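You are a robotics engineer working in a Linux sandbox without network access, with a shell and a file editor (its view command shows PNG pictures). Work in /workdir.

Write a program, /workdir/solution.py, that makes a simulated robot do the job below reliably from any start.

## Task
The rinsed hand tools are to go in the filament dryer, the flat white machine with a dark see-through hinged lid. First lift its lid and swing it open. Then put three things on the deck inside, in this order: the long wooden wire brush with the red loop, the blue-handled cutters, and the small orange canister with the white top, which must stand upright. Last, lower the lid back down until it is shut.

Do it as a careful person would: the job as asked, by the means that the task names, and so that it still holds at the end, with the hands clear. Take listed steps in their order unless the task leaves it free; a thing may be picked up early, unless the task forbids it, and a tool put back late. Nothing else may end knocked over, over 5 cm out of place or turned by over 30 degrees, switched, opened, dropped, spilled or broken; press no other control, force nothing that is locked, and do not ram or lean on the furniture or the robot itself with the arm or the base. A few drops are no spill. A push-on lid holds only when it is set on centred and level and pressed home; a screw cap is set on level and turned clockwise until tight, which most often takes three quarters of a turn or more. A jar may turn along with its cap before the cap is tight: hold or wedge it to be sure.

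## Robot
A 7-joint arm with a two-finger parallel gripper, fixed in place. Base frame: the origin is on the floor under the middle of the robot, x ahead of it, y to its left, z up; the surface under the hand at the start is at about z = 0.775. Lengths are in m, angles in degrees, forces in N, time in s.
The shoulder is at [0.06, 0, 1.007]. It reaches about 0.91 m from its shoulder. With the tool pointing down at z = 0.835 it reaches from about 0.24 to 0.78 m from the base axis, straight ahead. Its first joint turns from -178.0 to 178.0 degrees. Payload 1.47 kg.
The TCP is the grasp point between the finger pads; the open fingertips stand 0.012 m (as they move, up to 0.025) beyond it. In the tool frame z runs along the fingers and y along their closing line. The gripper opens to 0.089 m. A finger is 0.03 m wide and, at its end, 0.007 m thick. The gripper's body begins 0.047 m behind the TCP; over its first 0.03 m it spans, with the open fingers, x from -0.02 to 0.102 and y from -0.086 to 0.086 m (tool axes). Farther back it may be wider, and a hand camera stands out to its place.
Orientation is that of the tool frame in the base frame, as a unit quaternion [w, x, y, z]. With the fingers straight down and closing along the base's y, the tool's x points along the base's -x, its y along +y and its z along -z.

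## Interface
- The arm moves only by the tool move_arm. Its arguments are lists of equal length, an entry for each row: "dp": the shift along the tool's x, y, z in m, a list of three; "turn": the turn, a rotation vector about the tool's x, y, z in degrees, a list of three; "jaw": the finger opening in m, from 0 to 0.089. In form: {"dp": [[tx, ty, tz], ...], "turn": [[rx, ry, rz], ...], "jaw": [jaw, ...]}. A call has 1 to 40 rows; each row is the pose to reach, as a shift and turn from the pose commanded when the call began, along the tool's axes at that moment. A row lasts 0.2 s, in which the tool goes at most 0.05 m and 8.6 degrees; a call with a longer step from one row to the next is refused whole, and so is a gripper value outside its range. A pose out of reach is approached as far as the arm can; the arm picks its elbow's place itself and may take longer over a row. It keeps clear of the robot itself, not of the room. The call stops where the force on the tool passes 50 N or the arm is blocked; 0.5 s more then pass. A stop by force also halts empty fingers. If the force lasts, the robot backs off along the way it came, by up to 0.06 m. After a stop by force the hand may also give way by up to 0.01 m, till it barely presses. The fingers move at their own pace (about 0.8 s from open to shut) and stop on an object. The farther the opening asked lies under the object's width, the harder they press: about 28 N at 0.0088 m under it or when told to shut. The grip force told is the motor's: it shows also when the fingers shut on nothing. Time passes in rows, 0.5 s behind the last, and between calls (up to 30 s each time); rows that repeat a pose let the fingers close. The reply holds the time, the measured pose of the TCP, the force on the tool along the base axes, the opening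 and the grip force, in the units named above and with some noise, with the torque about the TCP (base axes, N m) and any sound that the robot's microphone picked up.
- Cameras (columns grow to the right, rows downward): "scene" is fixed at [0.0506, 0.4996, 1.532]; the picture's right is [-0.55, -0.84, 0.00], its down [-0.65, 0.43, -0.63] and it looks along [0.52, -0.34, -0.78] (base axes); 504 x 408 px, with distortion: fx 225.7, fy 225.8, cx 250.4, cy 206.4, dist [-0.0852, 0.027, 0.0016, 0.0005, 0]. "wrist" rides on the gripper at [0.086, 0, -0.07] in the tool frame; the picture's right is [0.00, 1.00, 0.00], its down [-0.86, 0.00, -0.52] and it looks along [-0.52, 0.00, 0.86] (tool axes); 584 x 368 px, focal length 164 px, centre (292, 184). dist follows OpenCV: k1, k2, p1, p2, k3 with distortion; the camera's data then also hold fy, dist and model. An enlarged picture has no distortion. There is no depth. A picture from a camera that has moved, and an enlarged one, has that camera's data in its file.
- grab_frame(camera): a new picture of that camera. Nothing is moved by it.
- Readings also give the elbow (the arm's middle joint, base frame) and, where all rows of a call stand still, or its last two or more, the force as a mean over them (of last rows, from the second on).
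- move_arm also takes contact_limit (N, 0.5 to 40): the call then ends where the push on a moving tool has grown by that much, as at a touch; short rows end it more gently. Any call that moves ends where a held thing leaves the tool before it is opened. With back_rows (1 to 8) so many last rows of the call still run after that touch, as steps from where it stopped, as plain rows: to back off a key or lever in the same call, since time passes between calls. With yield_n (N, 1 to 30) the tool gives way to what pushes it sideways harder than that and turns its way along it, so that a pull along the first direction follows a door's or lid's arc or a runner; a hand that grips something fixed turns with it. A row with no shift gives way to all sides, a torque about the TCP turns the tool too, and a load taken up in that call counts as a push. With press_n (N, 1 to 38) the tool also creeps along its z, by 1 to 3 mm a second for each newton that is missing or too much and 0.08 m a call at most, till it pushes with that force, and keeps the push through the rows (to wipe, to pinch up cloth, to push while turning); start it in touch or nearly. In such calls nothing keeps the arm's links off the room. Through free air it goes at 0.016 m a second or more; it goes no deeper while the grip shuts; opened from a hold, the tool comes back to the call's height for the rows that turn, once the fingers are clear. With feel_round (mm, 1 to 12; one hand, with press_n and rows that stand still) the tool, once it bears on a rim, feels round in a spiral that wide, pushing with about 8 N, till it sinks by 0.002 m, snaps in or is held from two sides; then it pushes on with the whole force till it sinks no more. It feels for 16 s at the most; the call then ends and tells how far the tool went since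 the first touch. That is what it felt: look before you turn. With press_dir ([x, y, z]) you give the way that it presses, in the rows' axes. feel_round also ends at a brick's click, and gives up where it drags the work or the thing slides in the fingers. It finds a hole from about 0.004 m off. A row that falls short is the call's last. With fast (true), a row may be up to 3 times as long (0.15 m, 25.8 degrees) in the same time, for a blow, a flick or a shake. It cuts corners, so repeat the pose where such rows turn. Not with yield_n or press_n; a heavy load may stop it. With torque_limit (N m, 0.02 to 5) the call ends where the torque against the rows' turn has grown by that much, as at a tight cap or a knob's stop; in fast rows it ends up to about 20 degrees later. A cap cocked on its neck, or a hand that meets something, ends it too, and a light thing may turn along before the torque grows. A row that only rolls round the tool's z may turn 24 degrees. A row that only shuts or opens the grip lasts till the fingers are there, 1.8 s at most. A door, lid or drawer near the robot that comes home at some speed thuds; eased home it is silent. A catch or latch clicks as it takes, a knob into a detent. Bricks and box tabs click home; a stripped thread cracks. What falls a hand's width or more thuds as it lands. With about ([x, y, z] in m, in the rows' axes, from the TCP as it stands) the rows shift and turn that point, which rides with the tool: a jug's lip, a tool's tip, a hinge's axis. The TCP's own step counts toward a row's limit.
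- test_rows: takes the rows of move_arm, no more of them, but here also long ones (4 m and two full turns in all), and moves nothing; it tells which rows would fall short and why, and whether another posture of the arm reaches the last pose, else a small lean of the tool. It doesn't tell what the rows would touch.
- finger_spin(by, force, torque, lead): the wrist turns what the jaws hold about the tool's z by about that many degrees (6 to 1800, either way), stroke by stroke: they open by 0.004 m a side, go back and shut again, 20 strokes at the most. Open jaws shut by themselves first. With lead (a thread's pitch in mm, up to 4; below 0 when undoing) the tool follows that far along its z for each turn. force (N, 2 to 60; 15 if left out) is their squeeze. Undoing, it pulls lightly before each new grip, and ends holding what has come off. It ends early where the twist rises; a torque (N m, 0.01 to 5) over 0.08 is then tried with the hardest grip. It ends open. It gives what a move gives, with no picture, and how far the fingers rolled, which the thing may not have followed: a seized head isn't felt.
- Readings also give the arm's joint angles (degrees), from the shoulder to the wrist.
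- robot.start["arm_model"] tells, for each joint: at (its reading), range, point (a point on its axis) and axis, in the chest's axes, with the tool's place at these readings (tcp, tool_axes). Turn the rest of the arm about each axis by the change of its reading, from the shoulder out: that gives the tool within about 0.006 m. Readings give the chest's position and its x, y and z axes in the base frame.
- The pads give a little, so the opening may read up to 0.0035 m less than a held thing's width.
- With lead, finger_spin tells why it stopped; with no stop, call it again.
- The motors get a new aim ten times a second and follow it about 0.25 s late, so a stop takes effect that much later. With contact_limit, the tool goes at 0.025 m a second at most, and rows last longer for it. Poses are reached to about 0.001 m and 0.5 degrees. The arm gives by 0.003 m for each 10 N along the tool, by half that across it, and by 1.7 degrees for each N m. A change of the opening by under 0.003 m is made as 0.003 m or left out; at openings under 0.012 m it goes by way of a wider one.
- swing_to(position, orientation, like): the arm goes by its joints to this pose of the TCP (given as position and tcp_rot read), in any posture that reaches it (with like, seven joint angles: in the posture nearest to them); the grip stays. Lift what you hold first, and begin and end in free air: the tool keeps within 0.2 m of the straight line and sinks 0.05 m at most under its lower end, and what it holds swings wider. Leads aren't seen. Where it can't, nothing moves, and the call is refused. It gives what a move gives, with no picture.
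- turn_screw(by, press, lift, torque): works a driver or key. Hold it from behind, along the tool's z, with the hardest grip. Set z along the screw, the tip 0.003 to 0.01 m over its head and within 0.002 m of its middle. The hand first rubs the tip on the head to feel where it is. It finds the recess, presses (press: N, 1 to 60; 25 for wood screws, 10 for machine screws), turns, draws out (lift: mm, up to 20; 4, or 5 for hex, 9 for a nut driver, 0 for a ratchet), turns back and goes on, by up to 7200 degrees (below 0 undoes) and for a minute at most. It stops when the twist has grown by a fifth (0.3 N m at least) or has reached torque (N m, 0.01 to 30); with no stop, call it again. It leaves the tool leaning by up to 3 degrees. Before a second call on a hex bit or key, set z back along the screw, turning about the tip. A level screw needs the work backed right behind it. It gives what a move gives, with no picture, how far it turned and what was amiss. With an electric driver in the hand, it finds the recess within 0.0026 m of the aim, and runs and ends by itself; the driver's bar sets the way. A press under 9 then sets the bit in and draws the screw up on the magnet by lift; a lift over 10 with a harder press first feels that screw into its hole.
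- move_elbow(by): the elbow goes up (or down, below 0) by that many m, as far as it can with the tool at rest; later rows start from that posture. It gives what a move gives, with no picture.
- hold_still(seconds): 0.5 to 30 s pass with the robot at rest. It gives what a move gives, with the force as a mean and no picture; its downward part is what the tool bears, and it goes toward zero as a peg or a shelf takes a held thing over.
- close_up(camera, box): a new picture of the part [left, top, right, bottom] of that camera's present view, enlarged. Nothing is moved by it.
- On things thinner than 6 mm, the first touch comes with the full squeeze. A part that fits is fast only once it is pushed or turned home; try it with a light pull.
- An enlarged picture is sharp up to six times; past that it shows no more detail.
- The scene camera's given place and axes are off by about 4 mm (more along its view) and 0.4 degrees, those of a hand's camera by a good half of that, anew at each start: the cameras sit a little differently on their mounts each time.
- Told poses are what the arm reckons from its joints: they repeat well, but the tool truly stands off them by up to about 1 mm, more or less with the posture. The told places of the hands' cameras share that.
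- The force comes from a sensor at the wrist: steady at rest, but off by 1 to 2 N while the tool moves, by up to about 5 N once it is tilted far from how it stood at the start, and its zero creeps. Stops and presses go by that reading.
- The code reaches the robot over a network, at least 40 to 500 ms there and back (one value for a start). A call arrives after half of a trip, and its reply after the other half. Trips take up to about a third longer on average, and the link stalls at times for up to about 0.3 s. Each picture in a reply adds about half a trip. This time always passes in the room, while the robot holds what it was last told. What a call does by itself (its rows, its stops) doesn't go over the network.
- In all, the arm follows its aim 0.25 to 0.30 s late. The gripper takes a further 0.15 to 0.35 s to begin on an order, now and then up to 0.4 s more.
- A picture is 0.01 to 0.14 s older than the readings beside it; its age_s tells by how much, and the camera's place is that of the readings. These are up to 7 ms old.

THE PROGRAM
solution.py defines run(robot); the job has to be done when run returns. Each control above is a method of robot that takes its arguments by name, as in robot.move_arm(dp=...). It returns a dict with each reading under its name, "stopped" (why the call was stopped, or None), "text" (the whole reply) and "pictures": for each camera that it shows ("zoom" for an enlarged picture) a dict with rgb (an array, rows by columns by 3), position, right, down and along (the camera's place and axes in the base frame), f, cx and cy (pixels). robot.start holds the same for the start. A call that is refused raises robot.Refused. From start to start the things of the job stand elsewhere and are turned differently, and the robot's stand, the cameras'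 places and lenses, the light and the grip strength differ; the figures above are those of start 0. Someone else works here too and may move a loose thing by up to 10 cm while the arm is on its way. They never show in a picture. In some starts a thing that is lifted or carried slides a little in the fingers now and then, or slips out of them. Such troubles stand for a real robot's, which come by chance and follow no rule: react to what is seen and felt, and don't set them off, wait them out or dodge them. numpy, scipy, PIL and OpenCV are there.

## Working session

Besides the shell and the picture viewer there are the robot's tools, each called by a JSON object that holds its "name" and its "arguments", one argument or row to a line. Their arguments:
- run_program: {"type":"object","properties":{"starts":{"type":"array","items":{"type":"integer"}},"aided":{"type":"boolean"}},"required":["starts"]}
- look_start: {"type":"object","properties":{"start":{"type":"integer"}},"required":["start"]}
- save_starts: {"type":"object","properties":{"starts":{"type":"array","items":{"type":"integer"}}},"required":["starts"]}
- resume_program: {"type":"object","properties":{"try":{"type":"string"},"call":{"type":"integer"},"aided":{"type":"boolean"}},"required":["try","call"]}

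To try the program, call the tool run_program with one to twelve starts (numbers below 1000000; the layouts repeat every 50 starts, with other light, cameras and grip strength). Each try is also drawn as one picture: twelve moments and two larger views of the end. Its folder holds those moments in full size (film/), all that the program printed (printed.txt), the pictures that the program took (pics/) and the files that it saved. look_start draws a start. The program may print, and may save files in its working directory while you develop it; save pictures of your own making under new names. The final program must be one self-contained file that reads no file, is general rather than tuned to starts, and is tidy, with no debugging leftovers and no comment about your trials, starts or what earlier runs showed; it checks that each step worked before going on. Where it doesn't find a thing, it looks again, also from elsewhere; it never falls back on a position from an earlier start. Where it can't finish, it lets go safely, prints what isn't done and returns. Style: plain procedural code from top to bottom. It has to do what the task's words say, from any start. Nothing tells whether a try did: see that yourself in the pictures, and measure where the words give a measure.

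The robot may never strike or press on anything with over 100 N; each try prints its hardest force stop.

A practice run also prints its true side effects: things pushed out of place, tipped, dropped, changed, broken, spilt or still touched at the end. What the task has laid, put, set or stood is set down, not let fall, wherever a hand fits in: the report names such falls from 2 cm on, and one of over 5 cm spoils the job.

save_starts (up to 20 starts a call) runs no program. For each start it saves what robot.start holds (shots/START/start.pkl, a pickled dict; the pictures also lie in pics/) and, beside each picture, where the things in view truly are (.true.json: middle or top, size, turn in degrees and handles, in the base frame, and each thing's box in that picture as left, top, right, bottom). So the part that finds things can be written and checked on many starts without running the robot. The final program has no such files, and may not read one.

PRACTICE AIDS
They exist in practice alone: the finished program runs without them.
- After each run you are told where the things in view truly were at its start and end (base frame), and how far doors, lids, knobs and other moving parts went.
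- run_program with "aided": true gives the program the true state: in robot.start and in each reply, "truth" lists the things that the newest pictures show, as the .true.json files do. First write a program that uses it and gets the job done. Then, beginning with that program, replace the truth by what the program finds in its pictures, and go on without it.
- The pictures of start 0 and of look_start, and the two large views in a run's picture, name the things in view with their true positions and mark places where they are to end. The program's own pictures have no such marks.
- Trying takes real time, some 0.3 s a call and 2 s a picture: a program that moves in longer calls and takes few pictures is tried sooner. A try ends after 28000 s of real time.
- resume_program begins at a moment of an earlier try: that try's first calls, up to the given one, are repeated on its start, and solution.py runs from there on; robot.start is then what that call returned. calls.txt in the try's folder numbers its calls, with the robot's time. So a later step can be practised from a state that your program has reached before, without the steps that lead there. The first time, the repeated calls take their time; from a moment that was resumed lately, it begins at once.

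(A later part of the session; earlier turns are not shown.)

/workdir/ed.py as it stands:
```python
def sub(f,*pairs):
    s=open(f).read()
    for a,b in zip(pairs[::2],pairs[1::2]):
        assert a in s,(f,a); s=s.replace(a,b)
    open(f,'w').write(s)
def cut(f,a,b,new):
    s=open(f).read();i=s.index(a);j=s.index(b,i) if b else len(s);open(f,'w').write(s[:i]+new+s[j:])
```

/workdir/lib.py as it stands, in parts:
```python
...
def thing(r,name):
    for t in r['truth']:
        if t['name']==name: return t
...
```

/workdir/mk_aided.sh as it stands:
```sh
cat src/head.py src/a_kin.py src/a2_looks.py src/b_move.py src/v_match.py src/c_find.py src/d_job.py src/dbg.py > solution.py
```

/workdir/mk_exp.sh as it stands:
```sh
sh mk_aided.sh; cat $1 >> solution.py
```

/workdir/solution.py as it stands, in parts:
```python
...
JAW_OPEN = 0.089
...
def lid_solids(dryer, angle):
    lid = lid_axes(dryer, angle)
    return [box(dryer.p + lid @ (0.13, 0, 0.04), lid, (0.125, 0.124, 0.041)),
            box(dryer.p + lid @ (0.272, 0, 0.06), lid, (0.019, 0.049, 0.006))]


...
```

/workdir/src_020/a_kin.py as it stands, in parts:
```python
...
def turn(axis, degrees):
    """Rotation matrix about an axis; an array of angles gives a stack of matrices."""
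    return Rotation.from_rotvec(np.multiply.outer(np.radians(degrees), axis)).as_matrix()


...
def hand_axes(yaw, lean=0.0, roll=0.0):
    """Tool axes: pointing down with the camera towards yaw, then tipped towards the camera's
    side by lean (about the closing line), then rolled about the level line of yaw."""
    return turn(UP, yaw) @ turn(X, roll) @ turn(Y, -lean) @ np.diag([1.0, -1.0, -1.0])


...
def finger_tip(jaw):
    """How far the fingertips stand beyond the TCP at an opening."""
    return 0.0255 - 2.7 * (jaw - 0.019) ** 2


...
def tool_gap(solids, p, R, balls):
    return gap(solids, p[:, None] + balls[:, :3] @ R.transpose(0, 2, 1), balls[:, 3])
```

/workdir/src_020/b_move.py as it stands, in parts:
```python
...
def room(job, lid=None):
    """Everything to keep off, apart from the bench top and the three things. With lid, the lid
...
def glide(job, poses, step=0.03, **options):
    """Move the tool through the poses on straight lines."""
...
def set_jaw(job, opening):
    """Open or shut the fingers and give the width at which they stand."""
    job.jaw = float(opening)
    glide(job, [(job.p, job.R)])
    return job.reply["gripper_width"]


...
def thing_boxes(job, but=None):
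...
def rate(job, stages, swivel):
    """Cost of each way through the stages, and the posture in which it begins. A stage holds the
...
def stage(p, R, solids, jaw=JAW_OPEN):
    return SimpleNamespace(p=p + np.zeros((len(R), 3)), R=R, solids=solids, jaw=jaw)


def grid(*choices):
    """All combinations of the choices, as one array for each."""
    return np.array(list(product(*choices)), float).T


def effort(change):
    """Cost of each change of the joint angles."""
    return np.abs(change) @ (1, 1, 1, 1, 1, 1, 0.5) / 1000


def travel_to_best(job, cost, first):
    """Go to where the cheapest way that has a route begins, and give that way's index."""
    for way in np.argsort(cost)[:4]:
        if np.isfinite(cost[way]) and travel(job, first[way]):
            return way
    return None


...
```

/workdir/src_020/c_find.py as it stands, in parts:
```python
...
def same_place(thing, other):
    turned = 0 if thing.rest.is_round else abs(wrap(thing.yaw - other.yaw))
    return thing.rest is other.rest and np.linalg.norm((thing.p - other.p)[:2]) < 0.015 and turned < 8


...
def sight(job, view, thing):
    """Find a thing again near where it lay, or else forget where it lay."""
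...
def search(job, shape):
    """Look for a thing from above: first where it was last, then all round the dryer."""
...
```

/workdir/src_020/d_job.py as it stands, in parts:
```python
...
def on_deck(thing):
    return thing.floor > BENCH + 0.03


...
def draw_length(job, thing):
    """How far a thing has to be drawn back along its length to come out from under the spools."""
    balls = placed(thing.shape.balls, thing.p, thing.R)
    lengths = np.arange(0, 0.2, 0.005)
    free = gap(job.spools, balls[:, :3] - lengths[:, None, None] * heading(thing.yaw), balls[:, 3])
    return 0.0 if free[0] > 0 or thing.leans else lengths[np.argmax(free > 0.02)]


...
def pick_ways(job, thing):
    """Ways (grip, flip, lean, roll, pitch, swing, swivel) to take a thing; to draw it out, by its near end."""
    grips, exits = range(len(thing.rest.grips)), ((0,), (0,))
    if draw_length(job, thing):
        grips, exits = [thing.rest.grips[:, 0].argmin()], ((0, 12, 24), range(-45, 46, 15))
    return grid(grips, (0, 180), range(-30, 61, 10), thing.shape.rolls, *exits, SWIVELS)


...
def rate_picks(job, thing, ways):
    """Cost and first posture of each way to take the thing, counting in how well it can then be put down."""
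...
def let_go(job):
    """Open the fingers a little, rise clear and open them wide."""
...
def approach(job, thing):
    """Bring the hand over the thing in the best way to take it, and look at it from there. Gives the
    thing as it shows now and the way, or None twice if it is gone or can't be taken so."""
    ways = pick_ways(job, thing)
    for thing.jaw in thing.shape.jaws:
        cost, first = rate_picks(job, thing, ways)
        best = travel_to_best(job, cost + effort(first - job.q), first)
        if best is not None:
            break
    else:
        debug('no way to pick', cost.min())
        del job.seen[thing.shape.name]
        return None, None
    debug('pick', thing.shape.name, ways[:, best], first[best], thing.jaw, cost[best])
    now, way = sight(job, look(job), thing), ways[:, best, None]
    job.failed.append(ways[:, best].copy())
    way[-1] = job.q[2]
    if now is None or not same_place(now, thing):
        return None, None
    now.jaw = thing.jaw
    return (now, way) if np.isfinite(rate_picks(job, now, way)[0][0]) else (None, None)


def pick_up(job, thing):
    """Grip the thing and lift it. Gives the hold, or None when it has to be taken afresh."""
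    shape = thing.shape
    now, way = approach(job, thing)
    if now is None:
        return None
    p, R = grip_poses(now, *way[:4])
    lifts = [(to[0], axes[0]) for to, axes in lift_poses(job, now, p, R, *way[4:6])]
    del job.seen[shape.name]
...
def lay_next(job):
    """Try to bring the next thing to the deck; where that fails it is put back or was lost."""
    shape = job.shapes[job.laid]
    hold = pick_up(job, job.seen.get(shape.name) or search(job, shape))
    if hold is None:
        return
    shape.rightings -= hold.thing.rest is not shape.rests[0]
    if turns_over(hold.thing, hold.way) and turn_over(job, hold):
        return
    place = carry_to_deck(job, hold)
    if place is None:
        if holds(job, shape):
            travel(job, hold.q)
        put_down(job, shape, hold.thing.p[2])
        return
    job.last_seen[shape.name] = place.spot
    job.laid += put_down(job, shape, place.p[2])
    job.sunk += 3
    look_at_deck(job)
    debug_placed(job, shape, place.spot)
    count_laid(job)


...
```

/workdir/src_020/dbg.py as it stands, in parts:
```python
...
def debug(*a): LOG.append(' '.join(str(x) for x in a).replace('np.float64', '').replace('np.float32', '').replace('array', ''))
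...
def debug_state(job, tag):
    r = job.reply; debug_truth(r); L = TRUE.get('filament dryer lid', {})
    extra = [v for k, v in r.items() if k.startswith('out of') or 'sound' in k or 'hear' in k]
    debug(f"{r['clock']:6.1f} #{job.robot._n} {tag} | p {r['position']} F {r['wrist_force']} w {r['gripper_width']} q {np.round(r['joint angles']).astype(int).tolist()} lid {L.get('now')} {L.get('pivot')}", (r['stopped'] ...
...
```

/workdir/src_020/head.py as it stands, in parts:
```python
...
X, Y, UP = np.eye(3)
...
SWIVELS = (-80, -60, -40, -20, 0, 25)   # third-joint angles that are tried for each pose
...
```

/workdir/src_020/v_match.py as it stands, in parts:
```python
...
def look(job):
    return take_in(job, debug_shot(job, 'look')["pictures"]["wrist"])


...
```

View /workdir/runs/021_start82/film.png

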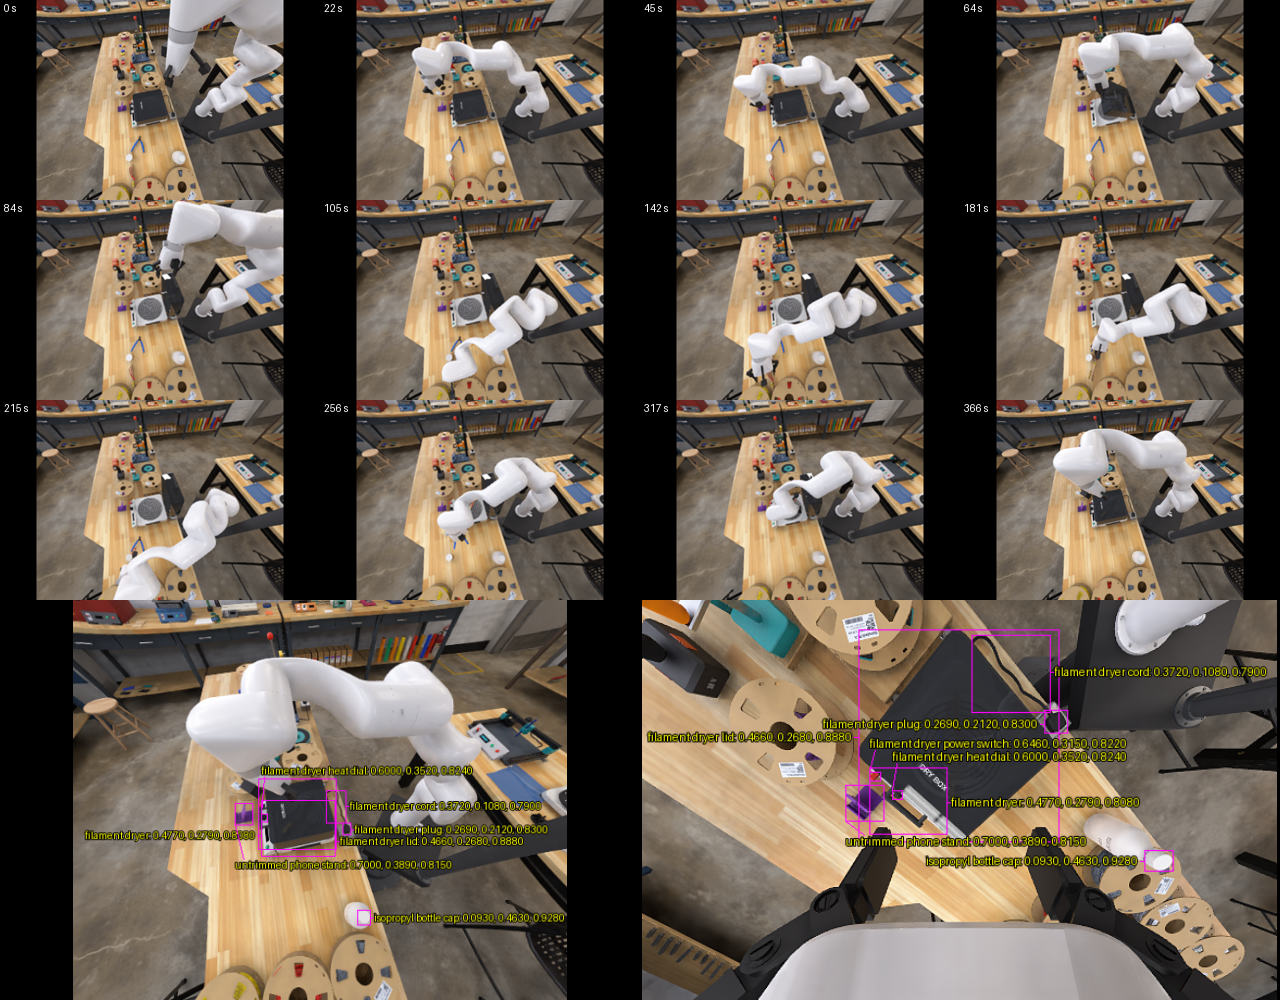

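```bash
cd /workdir && grep -n -A42 "^pick brush" runs/021_start82/log.txt | head -75 | grep -v -E "cutters|obstacle" | cut -c1-210; echo; grep -A30 "^pick cutters" runs/021_start84/log.txt | head -34 | grep -v via | cut -c1-210; echo; grep -A24 "^pick canister" runs/021_start20/log.txt | grep -v via | cut -c1-210
```

```text
76:pick brush [  2.   0.  10. -15.  12. -45. -20.] [ 81.9583  52.125  -20.      61.1077  23.0045  52.2175 -76.3236] 0.046 6.965624281016308
77-shot 10 approach #48
78-   brush 0.88 rest 0 at [ 0.342   0.4863 -0.044 ] yaw 133 | true [ 0.342   0.4823 -0.044 ] tilt 5 ERR 4mm -2deg
79- 103.4 #51 down [0. 0. 0.] | p [0.2972, 0.7116, 0.8087] F [-0.1, 0.1, 0.1] w 0.0461 q [80, 56, -15, 66, 20, 42, -74] lid 89.3 [0.372, 0.173, 0.833] 
80- 105.2 #52 gripped | p [0.2979, 0.713, 0.8146] F [-0.2, 0.0, 1.2] w 0.0 q [81, 56, -15, 66, 20, 42, -74] lid 89.3 [0.372, 0.173, 0.833] stopped in row 1: the held thing left the tool; the commanded pose is 
81- 105.2 #52 pick failed | p [0.2979, 0.713, 0.8146] F [-0.2, 0.0, 1.2] w 0.0 q [81, 56, -15, 66, 20, 42, -74] lid 89.3 [0.372, 0.173, 0.833] stopped in row 1: the held thing left the tool; the commanded pose 
82-shot 11 overview #57
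86-   brush 0.84 rest 0 at [ 0.3504  0.4873 -0.044 ] yaw 143 | true [ 0.3506  0.4844 -0.044 ] tilt 4 ERR 3mm 0deg
88-   canister 0.97 rest 0 at [ 0.3418  0.3331 -0.026 ] yaw 0 | true [ 0.3405  0.3281 -0.026 ] tilt 0 ERR 5mm 0deg
89-   swing off [-0. -2.  5.  1. -5. -2.  0.] at [ 92.  78. -80.  36.  74.  79.  93.]
90:pick brush [  2. 180.   0.  15.  12.  15. -80.] [ 91.8032  78.2001 -80.      35.7241  74.1633  78.8635  93.3836] 0.046 10.61580876994271
91-shot 12 approach #61
92-   brush 0.87 rest 0 at [ 0.3521  0.4862 -0.044 ] yaw 140 | true [ 0.3506  0.4844 -0.044 ] tilt 4 ERR 2mm -3deg
93:pick brush [  2.   0.  30. -10.  24. -30. -40.] [  80.379    62.6097  -40.       50.5002   68.1191   70.0416 -102.5173] 0.028 8.626133341988119
94-shot 13 approach #64
95-   brush 0.87 rest 0 at [ 0.3486  0.491  -0.044 ] yaw 143 | true [ 0.3506  0.4844 -0.044 ] tilt 4 ERR 7mm -0deg
96-   swing off [-2. -2.  5.  0. -4. -2.  1.] at [  81.   60.  -40.   59.   81.   70. -118.]
97:pick brush [  2.   0.  40. -15.  24. -30. -40.] [  80.5083   60.2464  -40.       58.8597   80.7778   70.2124 -118.2477] 0.028 12.310938100696704
98-shot 14 approach #66
99-   brush 0.92 rest 0 at [ 0.3493  0.4915 -0.044 ] yaw 142 | true [ 0.3506  0.4844 -0.044 ] tilt 4 ERR 7mm -1deg
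100-   swing off [-2. -1.  5.  0. -4. -2.  0.] at [  81.   60.  -40.   59.   81.   70. -118.]
101:pick brush [  2.   0.  40. -15.  24. -30. -40.] [  80.6931   60.1356  -40.       59.1205   80.8204   69.8476 -118.0397] 0.028 13.789316881849809
102-shot 15 approach #68
103-   brush 0.92 rest 0 at [ 0.3492  0.4918 -0.044 ] yaw 142 | true [ 0.3506  0.4844 -0.044 ] tilt 4 ERR 8mm -1deg
104-   swing off [-2. -1.  5.  0. -4. -2.  0.] at [  81.   60.  -40.   59.   81.   70. -118.]
105:pick brush [  2.   0.  40. -15.  24. -30. -40.] [  80.7309   60.1308  -40.       59.1334   80.8238   69.8215 -118.0217] 0.028 15.266100353281477
106-shot 16 approach #70
107-   brush 0.93 rest 0 at [ 0.3493  0.4918 -0.044 ] yaw 142 | true [ 0.3506  0.4844 -0.044 ] tilt 4 ERR 8mm -1deg
108-   swing off [-2. -1.  5. -0. -4. -2.  0.] at [  81.   60.  -40.   59.   81.   70. -118.]
109:pick brush [  2.   0.  40. -15.  24. -30. -40.] [  80.7264   60.1403  -40.       59.1156   80.8248   69.823  -118.0133] 0.028 16.770322946857583
110-shot 17 approach #72
111-   brush 0.91 rest 0 at [ 0.3493  0.4912 -0.044 ] yaw 142 | true [ 0.3506  0.4844 -0.044 ] tilt 4 ERR 7mm -1deg
112- 170.3 #75 down [0. 0. 0.] | p [0.3181, 0.7165, 0.8086] F [0.6, 0.3, 1.9] w 0.0276 q [77, 64, -31, 60, 79, 62, -123] lid 89.3 [0.372, 0.173, 0.833] 
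113- 171.8 #76 gripped | p [0.3183, 0.7163, 0.8071] F [0.3, -0.2, 0.7] w 0.0183 q [77, 64, -31, 60, 79, 62, -123] lid 89.3 [0.372, 0.173, 0.833] 
114- 181.1 #77 drawn | p [0.3446, 0.5885, 0.814] F [-0.3, 0.0, 0.1] w 0.0183 q [96, 42, -42, 106, 99, 41, -129] lid 89.3 [0.372, 0.173, 0.833] 
115- 181.1 #77 pick over | p [0.3446, 0.5885, 0.814] F [-0.3, 0.0, 0.1] w 0.0183 q [96, 42, -42, 106, 99, 41, -129] lid 89.3 [0.372, 0.173, 0.833] 
116- 182.7 #78 lowered 0.0003 | p [0.3448, 0.588, 0.8075] F [0.0, -0.4, 0.8] w 0.0183 q [95, 42, -41, 106, 100, 41, -130] lid 89.3 [0.372, 0.173, 0.833] stopped in row 5: the force on the tool changed by as muc
117-shot 18 overview #85
120-   brush 0.92 rest 0 at [ 0.3114  0.3737 -0.044 ] yaw 115 | true [ 0.3113  0.3703 -0.046 ] tilt 0 ERR 3mm 0deg
122-   canister 0.99 rest 0 at [ 0.34    0.3324 -0.026 ] yaw 0 | true [ 0.3405  0.3281 -0.026 ] tilt 0 ERR 4mm 0deg
123:pick brush [  0. 180.  10.  15.   0.   0. -40.] [ 91.403   61.9473 -40.      46.8494  17.4772  75.1103 132.8841] 0.046 2.695289838205574
124-shot 19 approach #88
125-   brush 0.92 rest 0 at [ 0.3108  0.3719 -0.044 ] yaw 115 | true [ 0.3113  0.3703 -0.046 ] tilt 0 ERR 2mm -0deg
126- 211.2 #91 down [0. 0. 0.] | p [0.3106, 0.6655, 0.8085] F [-0.5, 0.0, 0.0] w 0.0461 q [92, 65, -36, 54, 16, 66, 134] lid 89.3 [0.372, 0.173, 0.833] 
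127- 212.7 #92 gripped | p [0.3107, 0.6657, 0.8089] F [-0.9, 0.1, 0.2] w 0.0172 q [92, 65, -36, 53, 16, 66, 135] lid 89.3 [0.372, 0.173, 0.833] 
128- 215.2 #93 lifted | p [0.3111, 0.6648, 0.8935] F [-0.5, 0.1, -0.5] w 0.0172 q [90, 61, -37, 46, 14, 76, 134] lid 89.3 [0.372, 0.173, 0.833] 
129-place 0.9336585884147204 [ 38.074   12.6224   0.     110.9627  -8.9721  62.7768 131.6083] [-0.     0.     0.008]
130-level -24.0 0.0 0.0 0.6 0.5 0.0 0.0
131-   via [0.3302 0.6169 0.894 ] [ 84.  50. -24.  59.   4.  74. 140.] 218.0
132-   via [0.3495 0.569  0.8955] [ 80.  41. -18.  73.  -1.  70. 142.] 219.2
133-   via [0.3689 0.5211 0.897 ] [ 74.  34. -14.  83.  -4.  68. 142.] 220.3
134-   via [0.3883 0.4731 0.8986] [ 68.  28. -11.  92.  -6.  66. 142.] 221.4
135-   via [0.4076 0.4252 0.9001] [ 61.  22.  -8.  98.  -7.  64. 141.] 222.4
136-   via [0.427  0.3773 0.9016] [ 54.  18.  -5. 104.  -8.  63. 138.] 223.5
137-   via [0.4463 0.3293 0.9031] [ 46.  15.  -2. 108.  -9.  63. 135.] 224.6
138-   via [0.4657 0.2814 0.9047] [ 38.  13.   0. 111.  -9.  63. 132.] 225.7
139-shot 20 glance_at_deck #102
140- 229.8 #103 lowered -0.0009 | p [0.4659, 0.2816, 0.8638] F [-0.3, 0.0, 0.0] w 0.0168 q [38, 16, 0, 114, -10, 57, 133] lid 89.3 [0.372, 0.173, 0.833] stopped in row 16: the force on the tool changed by as mu
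141-   swing off [-5.  0.  6. -0. -1.  0.  1.] at [ 47.  10.   0.  98. -15.  77. 111.]
142-shot 21 look_at_deck #108
143-deck 0.74190664
144-   dryer err [ 0.0004 -0.0039  0.    ] yaw 46.02 lid 89.2
145-   brush 0.95 rest 0 at [0.1319 0.0009 0.011 ] yaw 92 | true [0.1311 0.0015 0.008 ] tilt 1 ERR 1mm 1deg
147-   canister none | true [ 0.3414  0.3281 -0.026 ] tilt 0
148-   placed brush (([0.001 , 0.0009, 0.    ]), 'wall', ([0.0291]))
150-shot 22 approach #110

pick cutters [  3. 180.  30.  -5.   0.   0. -60.] [ 77.4512  64.7084 -60.      63.9879  81.8145  62.6803 -76.7212] 0.038 1.990568157223446
shot 12 approach #85
   cutters 1.00 rest 0 at [ 0.4364  0.2023 -0.047 ] yaw -115 | true [ 0.4351  0.2019 -0.047 ] tilt 0 ERR 1mm 1deg
 165.8 #88 down [0. 0. 0.] | p [0.5453, 0.5979, 0.8056] F [0.4, 0.2, 0.0] w 0.0377 q [74, 68, -50, 64, 81, 54, -81] lid 85.4 [0.406, 0.138, 0.831] 
 167.2 #89 gripped | p [0.5454, 0.5979, 0.8066] F [0.3, -0.2, 1.7] w 0.0115 q [74, 68, -50, 64, 81, 54, -81] lid 85.4 [0.406, 0.138, 0.831] 
 169.7 #90 lifted | p [0.5452, 0.5973, 0.8903] F [0.5, -0.1, -1.0] w 0.0115 q [75, 61, -54, 63, 76, 60, -76] lid 85.4 [0.406, 0.138, 0.831] 
place 1.4470558070670658 [ 75.6901  25.5069 -40.     102.382   -6.6124  77.6284 132.5501] [-0.02   0.06   0.005]
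level -184.0 -0.09 0.0 0.6 0.5 0.0 0.0
shot 13 glance_at_deck #100
   brush none | true [0.1455 0.0029 0.007 ] tilt 1
 186.4 #101 lowered 0.0134 | p [0.4613, 0.2464, 0.8742] F [0.3, -0.2, -0.7] w 0.0115 q [74, 27, -38, 104, -6, 74, 133] lid 85.4 [0.406, 0.138, 0.831] stopped in row 11: the force on the tool changed by as much 
shot 14 look_at_deck #107
deck 0.7372119
   dryer err [ 0.0004 -0.0011  0.    ] yaw 45.20 lid 85.3
   brush 0.87 rest 0 at [0.1463 0.003  0.011 ] yaw -89 | true [0.1453 0.0034 0.007 ] tilt 1 ERR 1mm 1deg
   cutters 0.99 rest 0 at [0.1376 0.0355 0.008 ] yaw 112 | true [0.1373 0.0368 0.021 ] tilt 17 ERR 1mm -1deg
   canister none | true [ 0.2059  0.3271 -0.026 ] tilt 0
   placed cutters (([ 0.0291, -0.0251,  0.    ]), 'wall', ([0.024]))
pick cutters [  0. 180.  40.   0.   0.   0.   0.] [ 45.8865  26.1205   0.      90.6234 -24.7358  95.2954 144.4581] 0.038 2.533034917993555
shot 15 approach #109
   cutters 0.97 rest 0 at [0.1352 0.0376 0.008 ] yaw 114 | true [0.1373 0.0368 0.021 ] tilt 17 ERR 2mm 1deg
 204.2 #112 down [0. 0. 0.] | p [0.4536, 0.2561, 0.8577] F [0.3, -0.3, -0.2] w 0.0385 q [47, 30, -2, 97, -25, 85, 147] lid 85.3 [0.406, 0.138, 0.831] 
 205.6 #113 gripped | p [0.4538, 0.2564, 0.8595] F [-0.1, -0.7, 2.5] w 0.0118 q [47, 30, -2, 97, -25, 85, 147] lid 85.2 [0.406, 0.138, 0.831] 
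 207.2 #114 lifted | p [0.4531, 0.2562, 0.8986] F [0.5, -0.3, -1.0] w 0.0111 q [48, 27, -2, 95, -25, 90, 145] lid 85.2 [0.406, 0.138, 0.831] 
place 1.6629987626547298 [ 63.5805  42.547  -40.      78.728   18.6164 107.6199 166.6013] [-0.02   0.06   0.005]

pick canister [  9. 180. -30.   0.   0.   0.   0.] [12.0726 28.7451  0.     95.818  33.8129 63.3398 66.4313] 0.08 0.8582191855682973
shot 16 approach #108
   canister 1.00 rest 0 at [ 0.2636  0.363  -0.026 ] yaw 0 | true [ 0.2646  0.3598 -0.026 ] tilt 0 ERR 3mm 0deg
 209.5 #111 down [0. 0. 0.] | p [0.5993, 0.2245, 0.804] F [0.0, 0.1, 0.5] w 0.0794 q [12, 36, 2, 97, 36, 55, 62] lid 84.6 [0.335, -0.139, 0.831] 
 211.6 #112 gripped | p [0.5992, 0.2244, 0.8038] F [0.0, 0.1, 0.5] w 0.0445 q [12, 36, 2, 97, 36, 55, 62] lid 84.6 [0.335, -0.139, 0.831] 
 214.0 #113 lifted | p [0.599, 0.2238, 0.8893] F [0.1, 0.0, -0.6] w 0.0445 q [12, 28, 1, 95, 33, 64, 68] lid 84.6 [0.335, -0.139, 0.831] 
place 0.5470079656139866 [-14.0892  13.5863   0.     110.6337  -1.1373  85.7673  -1.8835] [-0.03   0.04   0.026]
level 60.0 0.0 0.0 1.0 2.0 0.0 0.0
   swing off [ 3.  0. -4.  0.  1.  0. -1.] at [-14.  14.   0. 111.  -1.  86.  -2.]
shot 17 glance_at_deck #122
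   brush 0.83 rest 0 at [0.137  0.0011 0.011 ] yaw -136 | true [ 0.1374 -0.0005  0.007 ] tilt 1 ERR 2mm -2deg
   cutters none | true [ 0.1478 -0.061   0.006 ] tilt 1
 226.1 #123 lowered 0.0183 | p [0.4362, -0.0991, 0.8773] F [0.0, -0.1, -0.3] w 0.0448 q [-13, 15, -1, 112, -1, 82, -2] lid 81.6 [0.335, -0.139, 0.829] stopped in row 10: the force on the tool changed by as much
shot 18 look_at_deck #128
deck 0.7737133
   dryer err [-0.0004 -0.0016  0.    ] yaw 0.18 lid 81.6
   brush 0.95 rest 0 at [0.1387 0.001  0.011 ] yaw -135 | true [0.1393 0.0004 0.006 ] tilt 1 ERR 1mm -1deg
```

```bash
cd /workdir && python3 - <<'E'
from ed import *
cut('src/d_job.py','    now, way = sight(job, look(job), thing), ways[:, best, None]','def pick_up','''    job.failed.append(ways[:, best])
    now = sight(job, look(job), thing)
    if now is None or not same_place(now, thing):
        return None, None
    now.jaw, ways = thing.jaw, pick_ways(job, now)
    ways = ways[:, (ways[:4].T == job.failed[-1][:4]).all(1)]
    ways[-1] = job.q[2]
    cost = rate_picks(job, now, ways)[0] if ways.size else np.array([np.inf])
    return (now, ways[:, [cost.argmin()]]) if np.isfinite(cost.min()) else (None, None)


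def drag_clear(job, thing):
    """Set the shut fingertips on a tool that they can't get round, and drag it away from what hems it in."""
    solids, shifts = room(job) + thing_boxes(job, thing.shape), turn(UP, range(0, 360, 15)) @ (0.045 * X)
    gaps = [tool_gap(solids, thing.p + share * shifts, thing.R[None], thing.shape.balls) for share in (0.3, 1)]
    shift = shifts[np.argmax(sum(gaps))]
    flip, lean, roll, swivel = grid((0, 180), range(-30, 31, 15), (-10, 0, 10), SWIVELS)
    R = hand_axes(thing.yaw + flip, lean, roll)
    p = thing.p + thing.R @ thing.rest.grips[0, :3] - finger_tip(0) * R[..., 2]
    path = [stage(p + 0.09 * UP, R, solids), stage(p, R, solids, 0), stage(p + shift, R, solids, 0)]
    cost, first = rate(job, path, swivel)
    way = travel_to_best(job, cost + effort(first - job.q) + 0.02 * np.abs(lean) + 0.03 * np.abs(roll), first)
    debug('drag', way, shift)
    job.failed = []
    if way is not None:
        del job.seen[thing.shape.name]
        set_jaw(job, 0.004)
        glide(job, [(p[way], R[way])], step=0.005, contact_limit=2.5)
        debug_state(job, f'touched {job.p - p[way]}')
        glide(job, [(job.p + shift, job.R)], step=0.004, press_n=4, press_dir=(-job.R[2]).tolist(), contact_limit=15)
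        debug_state(job, 'dragged')
        let_go(job)


''')
sub('src/d_job.py','''    hold = pick_up(job, job.seen.get(shape.name) or search(job, shape))
    if hold is None:
''','''    thing = job.seen.get(shape.name) or search(job, shape)
    if len(job.failed) >= 3 and shape.name in job.slipped and shape.name != "canister" and not thing.leans:
        drag_clear(job, thing)
        return
    hold = pick_up(job, thing)
    if hold is None:
''')
E
grep -n "slipped" src/*.py; sed -n '/^def approach/,/^def drag_clear/p' src/d_job.py
```

```text
src/c_find.py:93:    One that has slipped from the hand may lie any way up, or lean on something."""
src/c_find.py:100:    found, slipped = [], shape.name in job.slipped
src/c_find.py:101:    for rest, floor in product(shape.rests if slipped else shape.rests[:2], (BENCH, deck_middle(job)[2])):
src/c_find.py:109:                if slipped and not rest.is_round and rank < 2 and match.score > 0.35:
src/d_job.py:371:        job.slipped.add(shape.name)
src/d_job.py:424:    if len(job.failed) >= 3 and shape.name in job.slipped and shape.name != "canister" and not thing.leans:
src/d_job.py:465:                          seen={}, last_seen={}, slipped=set(), failed=[], laid=0)
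def approach(job, thing):
    """Bring the hand over the thing in the best way to take it, and look at it from there. Gives the
    thing as it shows now and the way, or None twice if it is gone or can't be taken so."""
    ways = pick_ways(job, thing)
    for thing.jaw in thing.shape.jaws:
        cost, first = rate_picks(job, thing, ways)
        best = travel_to_best(job, cost + effort(first - job.q), first)
        if best is not None:
            break
    else:
        debug('no way to pick', cost.min())
        del job.seen[thing.shape.name]
        return None, None
    debug('pick', thing.shape.name, ways[:, best], first[best], thing.jaw, cost[best])
    job.failed.append(ways[:, best])
    now = sight(job, look(job), thing)
    if now is None or not same_place(now, thing):
        return None, None
    now.jaw, ways = thing.jaw, pick_ways(job, now)
    ways = ways[:, (ways[:4].T == job.failed[-1][:4]).all(1)]
    ways[-1] = job.q[2]
    cost = rate_picks(job, now, ways)[0] if ways.size else np.array([np.inf])
    return (now, ways[:, [cost.argmin()]]) if np.isfinite(cost.min()) else (None, None)


def drag_clear(job, thing):
```

```bash
cd /workdir && python3 - <<'E'
from ed import *
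cut('src/d_job.py',"    debug('drag', way, shift)",'def pick_up','''    debug('drag', way, shift)
    if way is None:
        return False
    del job.seen[thing.shape.name]
    set_jaw(job, 0.004)
    glide(job, [(p[way], R[way])], step=0.005, contact_limit=2.5)
    debug_state(job, f'touched {job.p - p[way]}')
    glide(job, [(job.p + shift, job.R)], step=0.004, press_n=4, press_dir=(-job.R[2]).tolist(), contact_limit=15)
    debug_state(job, 'dragged')
    glide(job, [(job.p + 0.08 * UP, job.R)])
    set_jaw(job, JAW_OPEN)
    return True


''')
sub('src/d_job.py','''    if len(job.failed) >= 3 and shape.name in job.slipped and shape.name != "canister" and not thing.leans:
        drag_clear(job, thing)
        return
''','''    flat_on_bench = not (thing.rest.is_round or thing.leans or on_deck(thing) or draw_length(job, thing))
    if len(job.failed) >= 3 and flat_on_bench and drag_clear(job, thing):
        job.failed = []
        return
''','''        if best is not None:
            break
    else:
        debug('no way to pick', cost.min())
        del job.seen[thing.shape.name]
        return None, None
    debug('pick', thing.shape.name, ways[:, best], first[best], thing.jaw, cost[best])
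    job.failed.append(ways[:, best])
''','''        if best is not None:
            break
    job.failed.append(ways[:, cost.argmin() if best is None else best])
    if best is None:
        debug('no way to pick', cost.min())
        del job.seen[thing.shape.name]
        return None, None
    debug('pick', thing.shape.name, ways[:, best], first[best], thing.jaw, cost[best])
''','''    """Set the shut fingertips on a tool that they can't get round, and drag it away from what hems it in."""''','''    """Set the shut fingertips on a thing that they can't get round, and drag it away from what hems it in.
    Tells whether it could be reached."""''',
'''    p = thing.p + thing.R @ thing.rest.grips[0, :3] - finger_tip(0) * R[..., 2]''','''    p = thing.p + thing.R @ thing.rest.grips[0, :3] - finger_tip(0) * R[..., 2]''')
sub('lg.sh','^stunt|','^stunt|^drag|touched|dragged|')
E
cat > x5.py <<'E'


plain_carry = carry_to_deck
def carry_to_deck(job, hold):
    """stunt: lay the thing tight along the dryer's side"""
    name = hold.thing.shape.name
    done = job.__dict__.setdefault('stunts', set())
    if name in done or name != 'brush': return plain_carry(job, hold)
    done.add(name)
    rng = np.random.default_rng(int(1e6 * abs(job.robot.start['pictures']['scene']['position'][0])) + len(done))
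    at = job.dryer.p + job.dryer.R @ (rng.uniform(.15, .2), .146, 0.0)
    yaw, up, sw = grid((0, 180), (0, .01, .02, .03, .04), (-80, -60, -30, 0, 30))
    Rt = job.dryer.R @ turn(UP, yaw)
    p, R = at + up[:, None] * UP + Rt @ hold.p[0], Rt @ hold.R[0]
    cost, first = rate(job, [stage(p + .04 * UP, R, room(job) + thing_boxes(job), .02), stage(p, R, lid_solids(job.dryer, 88), .02)], sw)
    cost += 200 * up
    way = travel_to_best(job, cost, first)
    debug('stunt', name, way)
    glide(job, [(p[way], R[way])], contact_limit=3)
    set_jaw(job, .03); job.robot.hold_still(seconds=2); glide(job, [(job.p + .05 * UP, job.R)]); set_jaw(job, 0)
    return None
E
sh mk_exp.sh x5.py; python3 -c "exec(open('solution.py').read())"
```

```text
(no output)
```

{"name": "run_program", "arguments": {
  "starts": [119,105,128,82],
  "aided": true
}}

```text
start 119: the program ran to its end; ended at 422 s after 202 calls; force stops 0; side effects: none; picture: runs/022_start119/film.png
truly, at the start (base frame, m): filament dryer lid middle [0.47, -0.14, 0.888], turned to -0.0 degrees (shut 0.0, open 100.0); brass brush middle [0.673, 0.344, 0.788], turned 0.0 degrees; flush cutters middle [0.389, 0.126, 0.78], turned -114.0 degrees; spent desiccant canister middle [0.799, 0.057, 0.801], turned 71.0 degrees
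truly, at the end (base frame, m): filament dryer lid middle [0.47, -0.14, 0.888], turned to -0.0 degrees (shut 0.0, open 100.0); filament dryer middle [0.485, -0.14, 0.808], turned 90.0 degrees; filament dryer heat dial middle [0.623, -0.175, 0.824], turned to 0.0 degrees (shut 0.0, open 120.0); filament dryer power switch middle [0.63, -0.234, 0.822], turned to -0.0 degrees (shut 0.0, open 44.0); filament dryer plug middle [0.29, -0.04, 0.83], turned -6.0 degrees; untrimmed phone stand middle [0.72, -0.22, 0.815], turned 90.0 degrees; filament dryer cord middle [0.29, -0.187, 0.79]; empty spool middle [0.4, -0.434, 0.836], turned 10.0 degrees
truly, parts that move: filament dryer lid turns from 0 (shut) to 100 (open) degrees: -0 at the start, -0 to 89.1 on the way, -0 at the end; filament dryer heat dial turns from 0 (shut) to 120 (open) degrees: 0 at the start, 0 to 0 on the way, 0 at the end; filament dryer power switch turns from 0 (shut) to 44 (open) degrees: -0 at the start, -0 to -0 on the way, -0 at the end; winder take up turntable turns from 0 (shut) to 360 (open) degrees: -0 at the start, -0 to -0 on the way, -0 at the end; spool winder crank turns from 0 (shut) to 360 (open) degrees: -0 at the start, -0 to -0 on the way, -0 at the end; flush cutters handle turns from 0 (shut) to 19 (open) degrees: -0 at the start, -0 to -0 on the way, -0 at the end; filament dryer start button slides from 0 (shut) to 4 (open) mm: -0 at the start, -0 to -0 on the way, -0 at the end; winder supply turntable turns from 0 (shut) to 360 (open) degrees: 0 at the start, 0 to 0 on the way, 0 at the end
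Done: the three things are in the dryer and its lid is shut.

start 105: the program ran to its end; ended at 420 s after 213 calls; force stops 1, the hardest at 50 N; side effects: none; picture: runs/022_start105/film.png
truly, at the start (base frame, m): filament dryer lid middle [0.502, 0.233, 0.888], turned to -0.0 degrees (shut 0.0, open 100.0); brass brush middle [0.304, 0.719, 0.788], turned 45.0 degrees; flush cutters middle [0.311, 0.48, 0.78], turned -40.0 degrees; spent desiccant canister middle [0.533, 0.537, 0.801], turned 158.0 degrees
truly, at the end (base frame, m): filament dryer lid middle [0.502, 0.233, 0.888], turned to -0.0 degrees (shut 0.0, open 100.0); filament dryer middle [0.512, 0.243, 0.808], turned 135.0 degrees; filament dryer heat dial middle [0.635, 0.316, 0.824], turned to 0.0 degrees (shut 0.0, open 120.0); filament dryer power switch middle [0.682, 0.28, 0.822], turned to -0.0 degrees (shut 0.0, open 44.0); filament dryer plug middle [0.304, 0.177, 0.83], turned 39.0 degrees; untrimmed phone stand middle [0.735, 0.353, 0.815], turned 135.0 degrees; filament dryer cord middle [0.408, 0.073, 0.79]; isopropyl bottle cap middle [0.128, 0.428, 0.928], turned 136.0 degrees
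truly, parts that move: filament dryer lid turns from 0 (shut) to 100 (open) degrees: -0 at the start, -0 to 89 on the way, -0 at the end; winder take up turntable turns from 0 (shut) to 360 (open) degrees: -0 at the start, -0 to -0 on the way, -0 at the end; spool winder crank turns from 0 (shut) to 360 (open) degrees: -0 at the start, -0 to -0 on the way, -0 at the end; filament dryer heat dial turns from 0 (shut) to 120 (open) degrees: 0 at the start, 0 to 0 on the way, 0 at the end; filament dryer power switch turns from 0 (shut) to 44 (open) degrees: -0 at the start, -0 to -0 on the way, -0 at the end; flush cutters handle turns from 0 (shut) to 19 (open) degrees: -0 at the start, -0 to -0 on the way, -0 at the end; filament dryer start button slides from 0 (shut) to 4 (open) mm: -0 at the start, -0 to -0 on the way, -0 at the end
Done: the three things are in the dryer and its lid is shut.

start 128: the program ran to its end; ended at 684 s after 341 calls; force stops 0; side effects: brass brush tipped; picture: runs/022_start128/film.png
truly, at the start (base frame, m): filament dryer lid middle [0.42, -0.54, 0.888], turned to -0.0 degrees (shut 0.0, open 100.0); brass brush middle [0.623, -0.056, 0.788], turned 0.0 degrees; flush cutters middle [0.738, -0.249, 0.78], turned 9.0 degrees; spent desiccant canister middle [0.456, -0.215, 0.801], turned -73.0 degrees; isopropyl bottle cap middle [0.293, -0.138, 0.928], turned 91.0 degrees; filament dryer plug middle [0.24, -0.44, 0.83], turned -6.0 degrees; isopropyl bottle middle [0.293, -0.138, 0.854], turned 91.0 degrees
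truly, at the end (base frame, m): filament dryer lid middle [0.42, -0.54, 0.888], turned to -0.0 degrees (shut 0.0, open 100.0); filament dryer middle [0.435, -0.54, 0.808], turned 90.0 degrees; filament dryer heat dial middle [0.573, -0.576, 0.824], turned to 0.0 degrees (shut 0.0, open 120.0); filament dryer power switch middle [0.58, -0.634, 0.822], turned to -0.0 degrees (shut 0.0, open 44.0); filament dryer plug middle [0.24, -0.44, 0.83], turned -6.0 degrees; filament dryer cord middle [0.24, -0.587, 0.79]; untrimmed phone stand middle [0.67, -0.62, 0.815], turned 90.0 degrees; isopropyl bottle cap middle [0.293, -0.138, 0.928], turned 91.0 degrees
truly, parts that move: filament dryer lid turns from 0 (shut) to 100 (open) degrees: -0 at the start, -0 to 89.6 on the way, -0 at the end; filament dryer heat dial turns from 0 (shut) to 120 (open) degrees: 0 at the start, 0 to 0 on the way, 0 at the end; filament dryer power switch turns from 0 (shut) to 44 (open) degrees: -0 at the start, -0 to -0 on the way, -0 at the end; flush cutters handle turns from 0 (shut) to 19 (open) degrees: -0 at the start, -0 to -0 on the way, -0 at the end; filament dryer start button slides from 0 (shut) to 4 (open) mm: -0 at the start, -0 to -0 on the way, -0 at the end; spool winder crank turns from 0 (shut) to 360 (open) degrees: -0 at the start, -0 to -0 on the way, -0 at the end; winder take up turntable turns from 0 (shut) to 360 (open) degrees: -0 at the start, -0 to -0 on the way, -0 at the end
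Done: the three things are in the dryer and its lid is shut.

start 82: the program ran to its end; ended at 375 s after 157 calls; force stops 0; side effects: none; picture: runs/022_start82/film.png
truly, at the start (base frame, m): filament dryer lid middle [0.466, 0.268, 0.888], turned to -0.0 degrees (shut 0.0, open 100.0); brass brush middle [0.269, 0.755, 0.788], turned 45.0 degrees; flush cutters middle [0.364, 0.529, 0.78], turned -152.0 degrees; spent desiccant canister middle [0.376, 0.644, 0.801], turned -152.0 degrees; filament dryer plug middle [0.269, 0.212, 0.83], turned 39.0 degrees
truly, at the end (base frame, m): filament dryer lid middle [0.332, 0.134, 0.971], turned to 89.5 degrees (shut 0.0, open 100.0); brass brush middle [0.275, 0.768, 0.788], turned 57.0 degrees; filament dryer deck top [0.464, 0.266, 0.829], turned 135.0 degrees; flush cutters middle [0.364, 0.529, 0.78], turned -152.0 degrees; spent desiccant canister middle [0.376, 0.644, 0.801], turned -152.0 degrees; yellow filament spool middle [0.286, 0.885, 0.808], turned 6.0 degrees; red filament spool middle [0.139, 0.742, 0.808], turned 33.0 degrees; flush cutters handle middle [0.401, 0.569, 0.78], turned to -0.0 degrees (shut 0.0, open 19.0); grey filament spool middle [0.006, 0.591, 0.808], turned 35.0 degrees; green filament spool middle [0.151, 1.034, 0.808], turned 34.0 degrees; isopropyl bottle middle [0.093, 0.463, 0.854], turned 136.0 degrees; isopropyl bottle cap middle [0.093, 0.463, 0.928], turned 136.0 degrees; orange filament spool middle [0.004, 0.891, 0.808], turned -26.0 degrees
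truly, parts that move: filament dryer lid turns from 0 (shut) to 100 (open) degrees: -0 at the start, -0 to 89.5 on the way, 89.5 at the end; filament dryer heat dial turns from 0 (shut) to 120 (open) degrees: 0 at the start, 0 to 0 on the way, 0 at the end; winder take up turntable turns from 0 (shut) to 360 (open) degrees: -0 at the start, -0 to -0 on the way, -0 at the end; spool winder crank turns from 0 (shut) to 360 (open) degrees: -0 at the start, -0 to -0 on the way, -0 at the end; filament dryer power switch turns from 0 (shut) to 44 (open) degrees: -0 at the start, -0 to -0 on the way, -0 at the end; flush cutters handle turns from 0 (shut) to 19 (open) degrees: -0 at the start, -0 to -0 on the way, -0 at the end; winder supply turntable turns from 0 (shut) to 360 (open) degrees: 0 at the start, 0 to 0 on the way, 0 at the end; filament dryer start button slides from 0 (shut) to 4 (open) mm: -0 at the start, -0 to -0 on the way, -0 at the end
Not done (the brush could not be brought to the deck): brush not laid, cutters not laid, canister not laid, lid not shut
```

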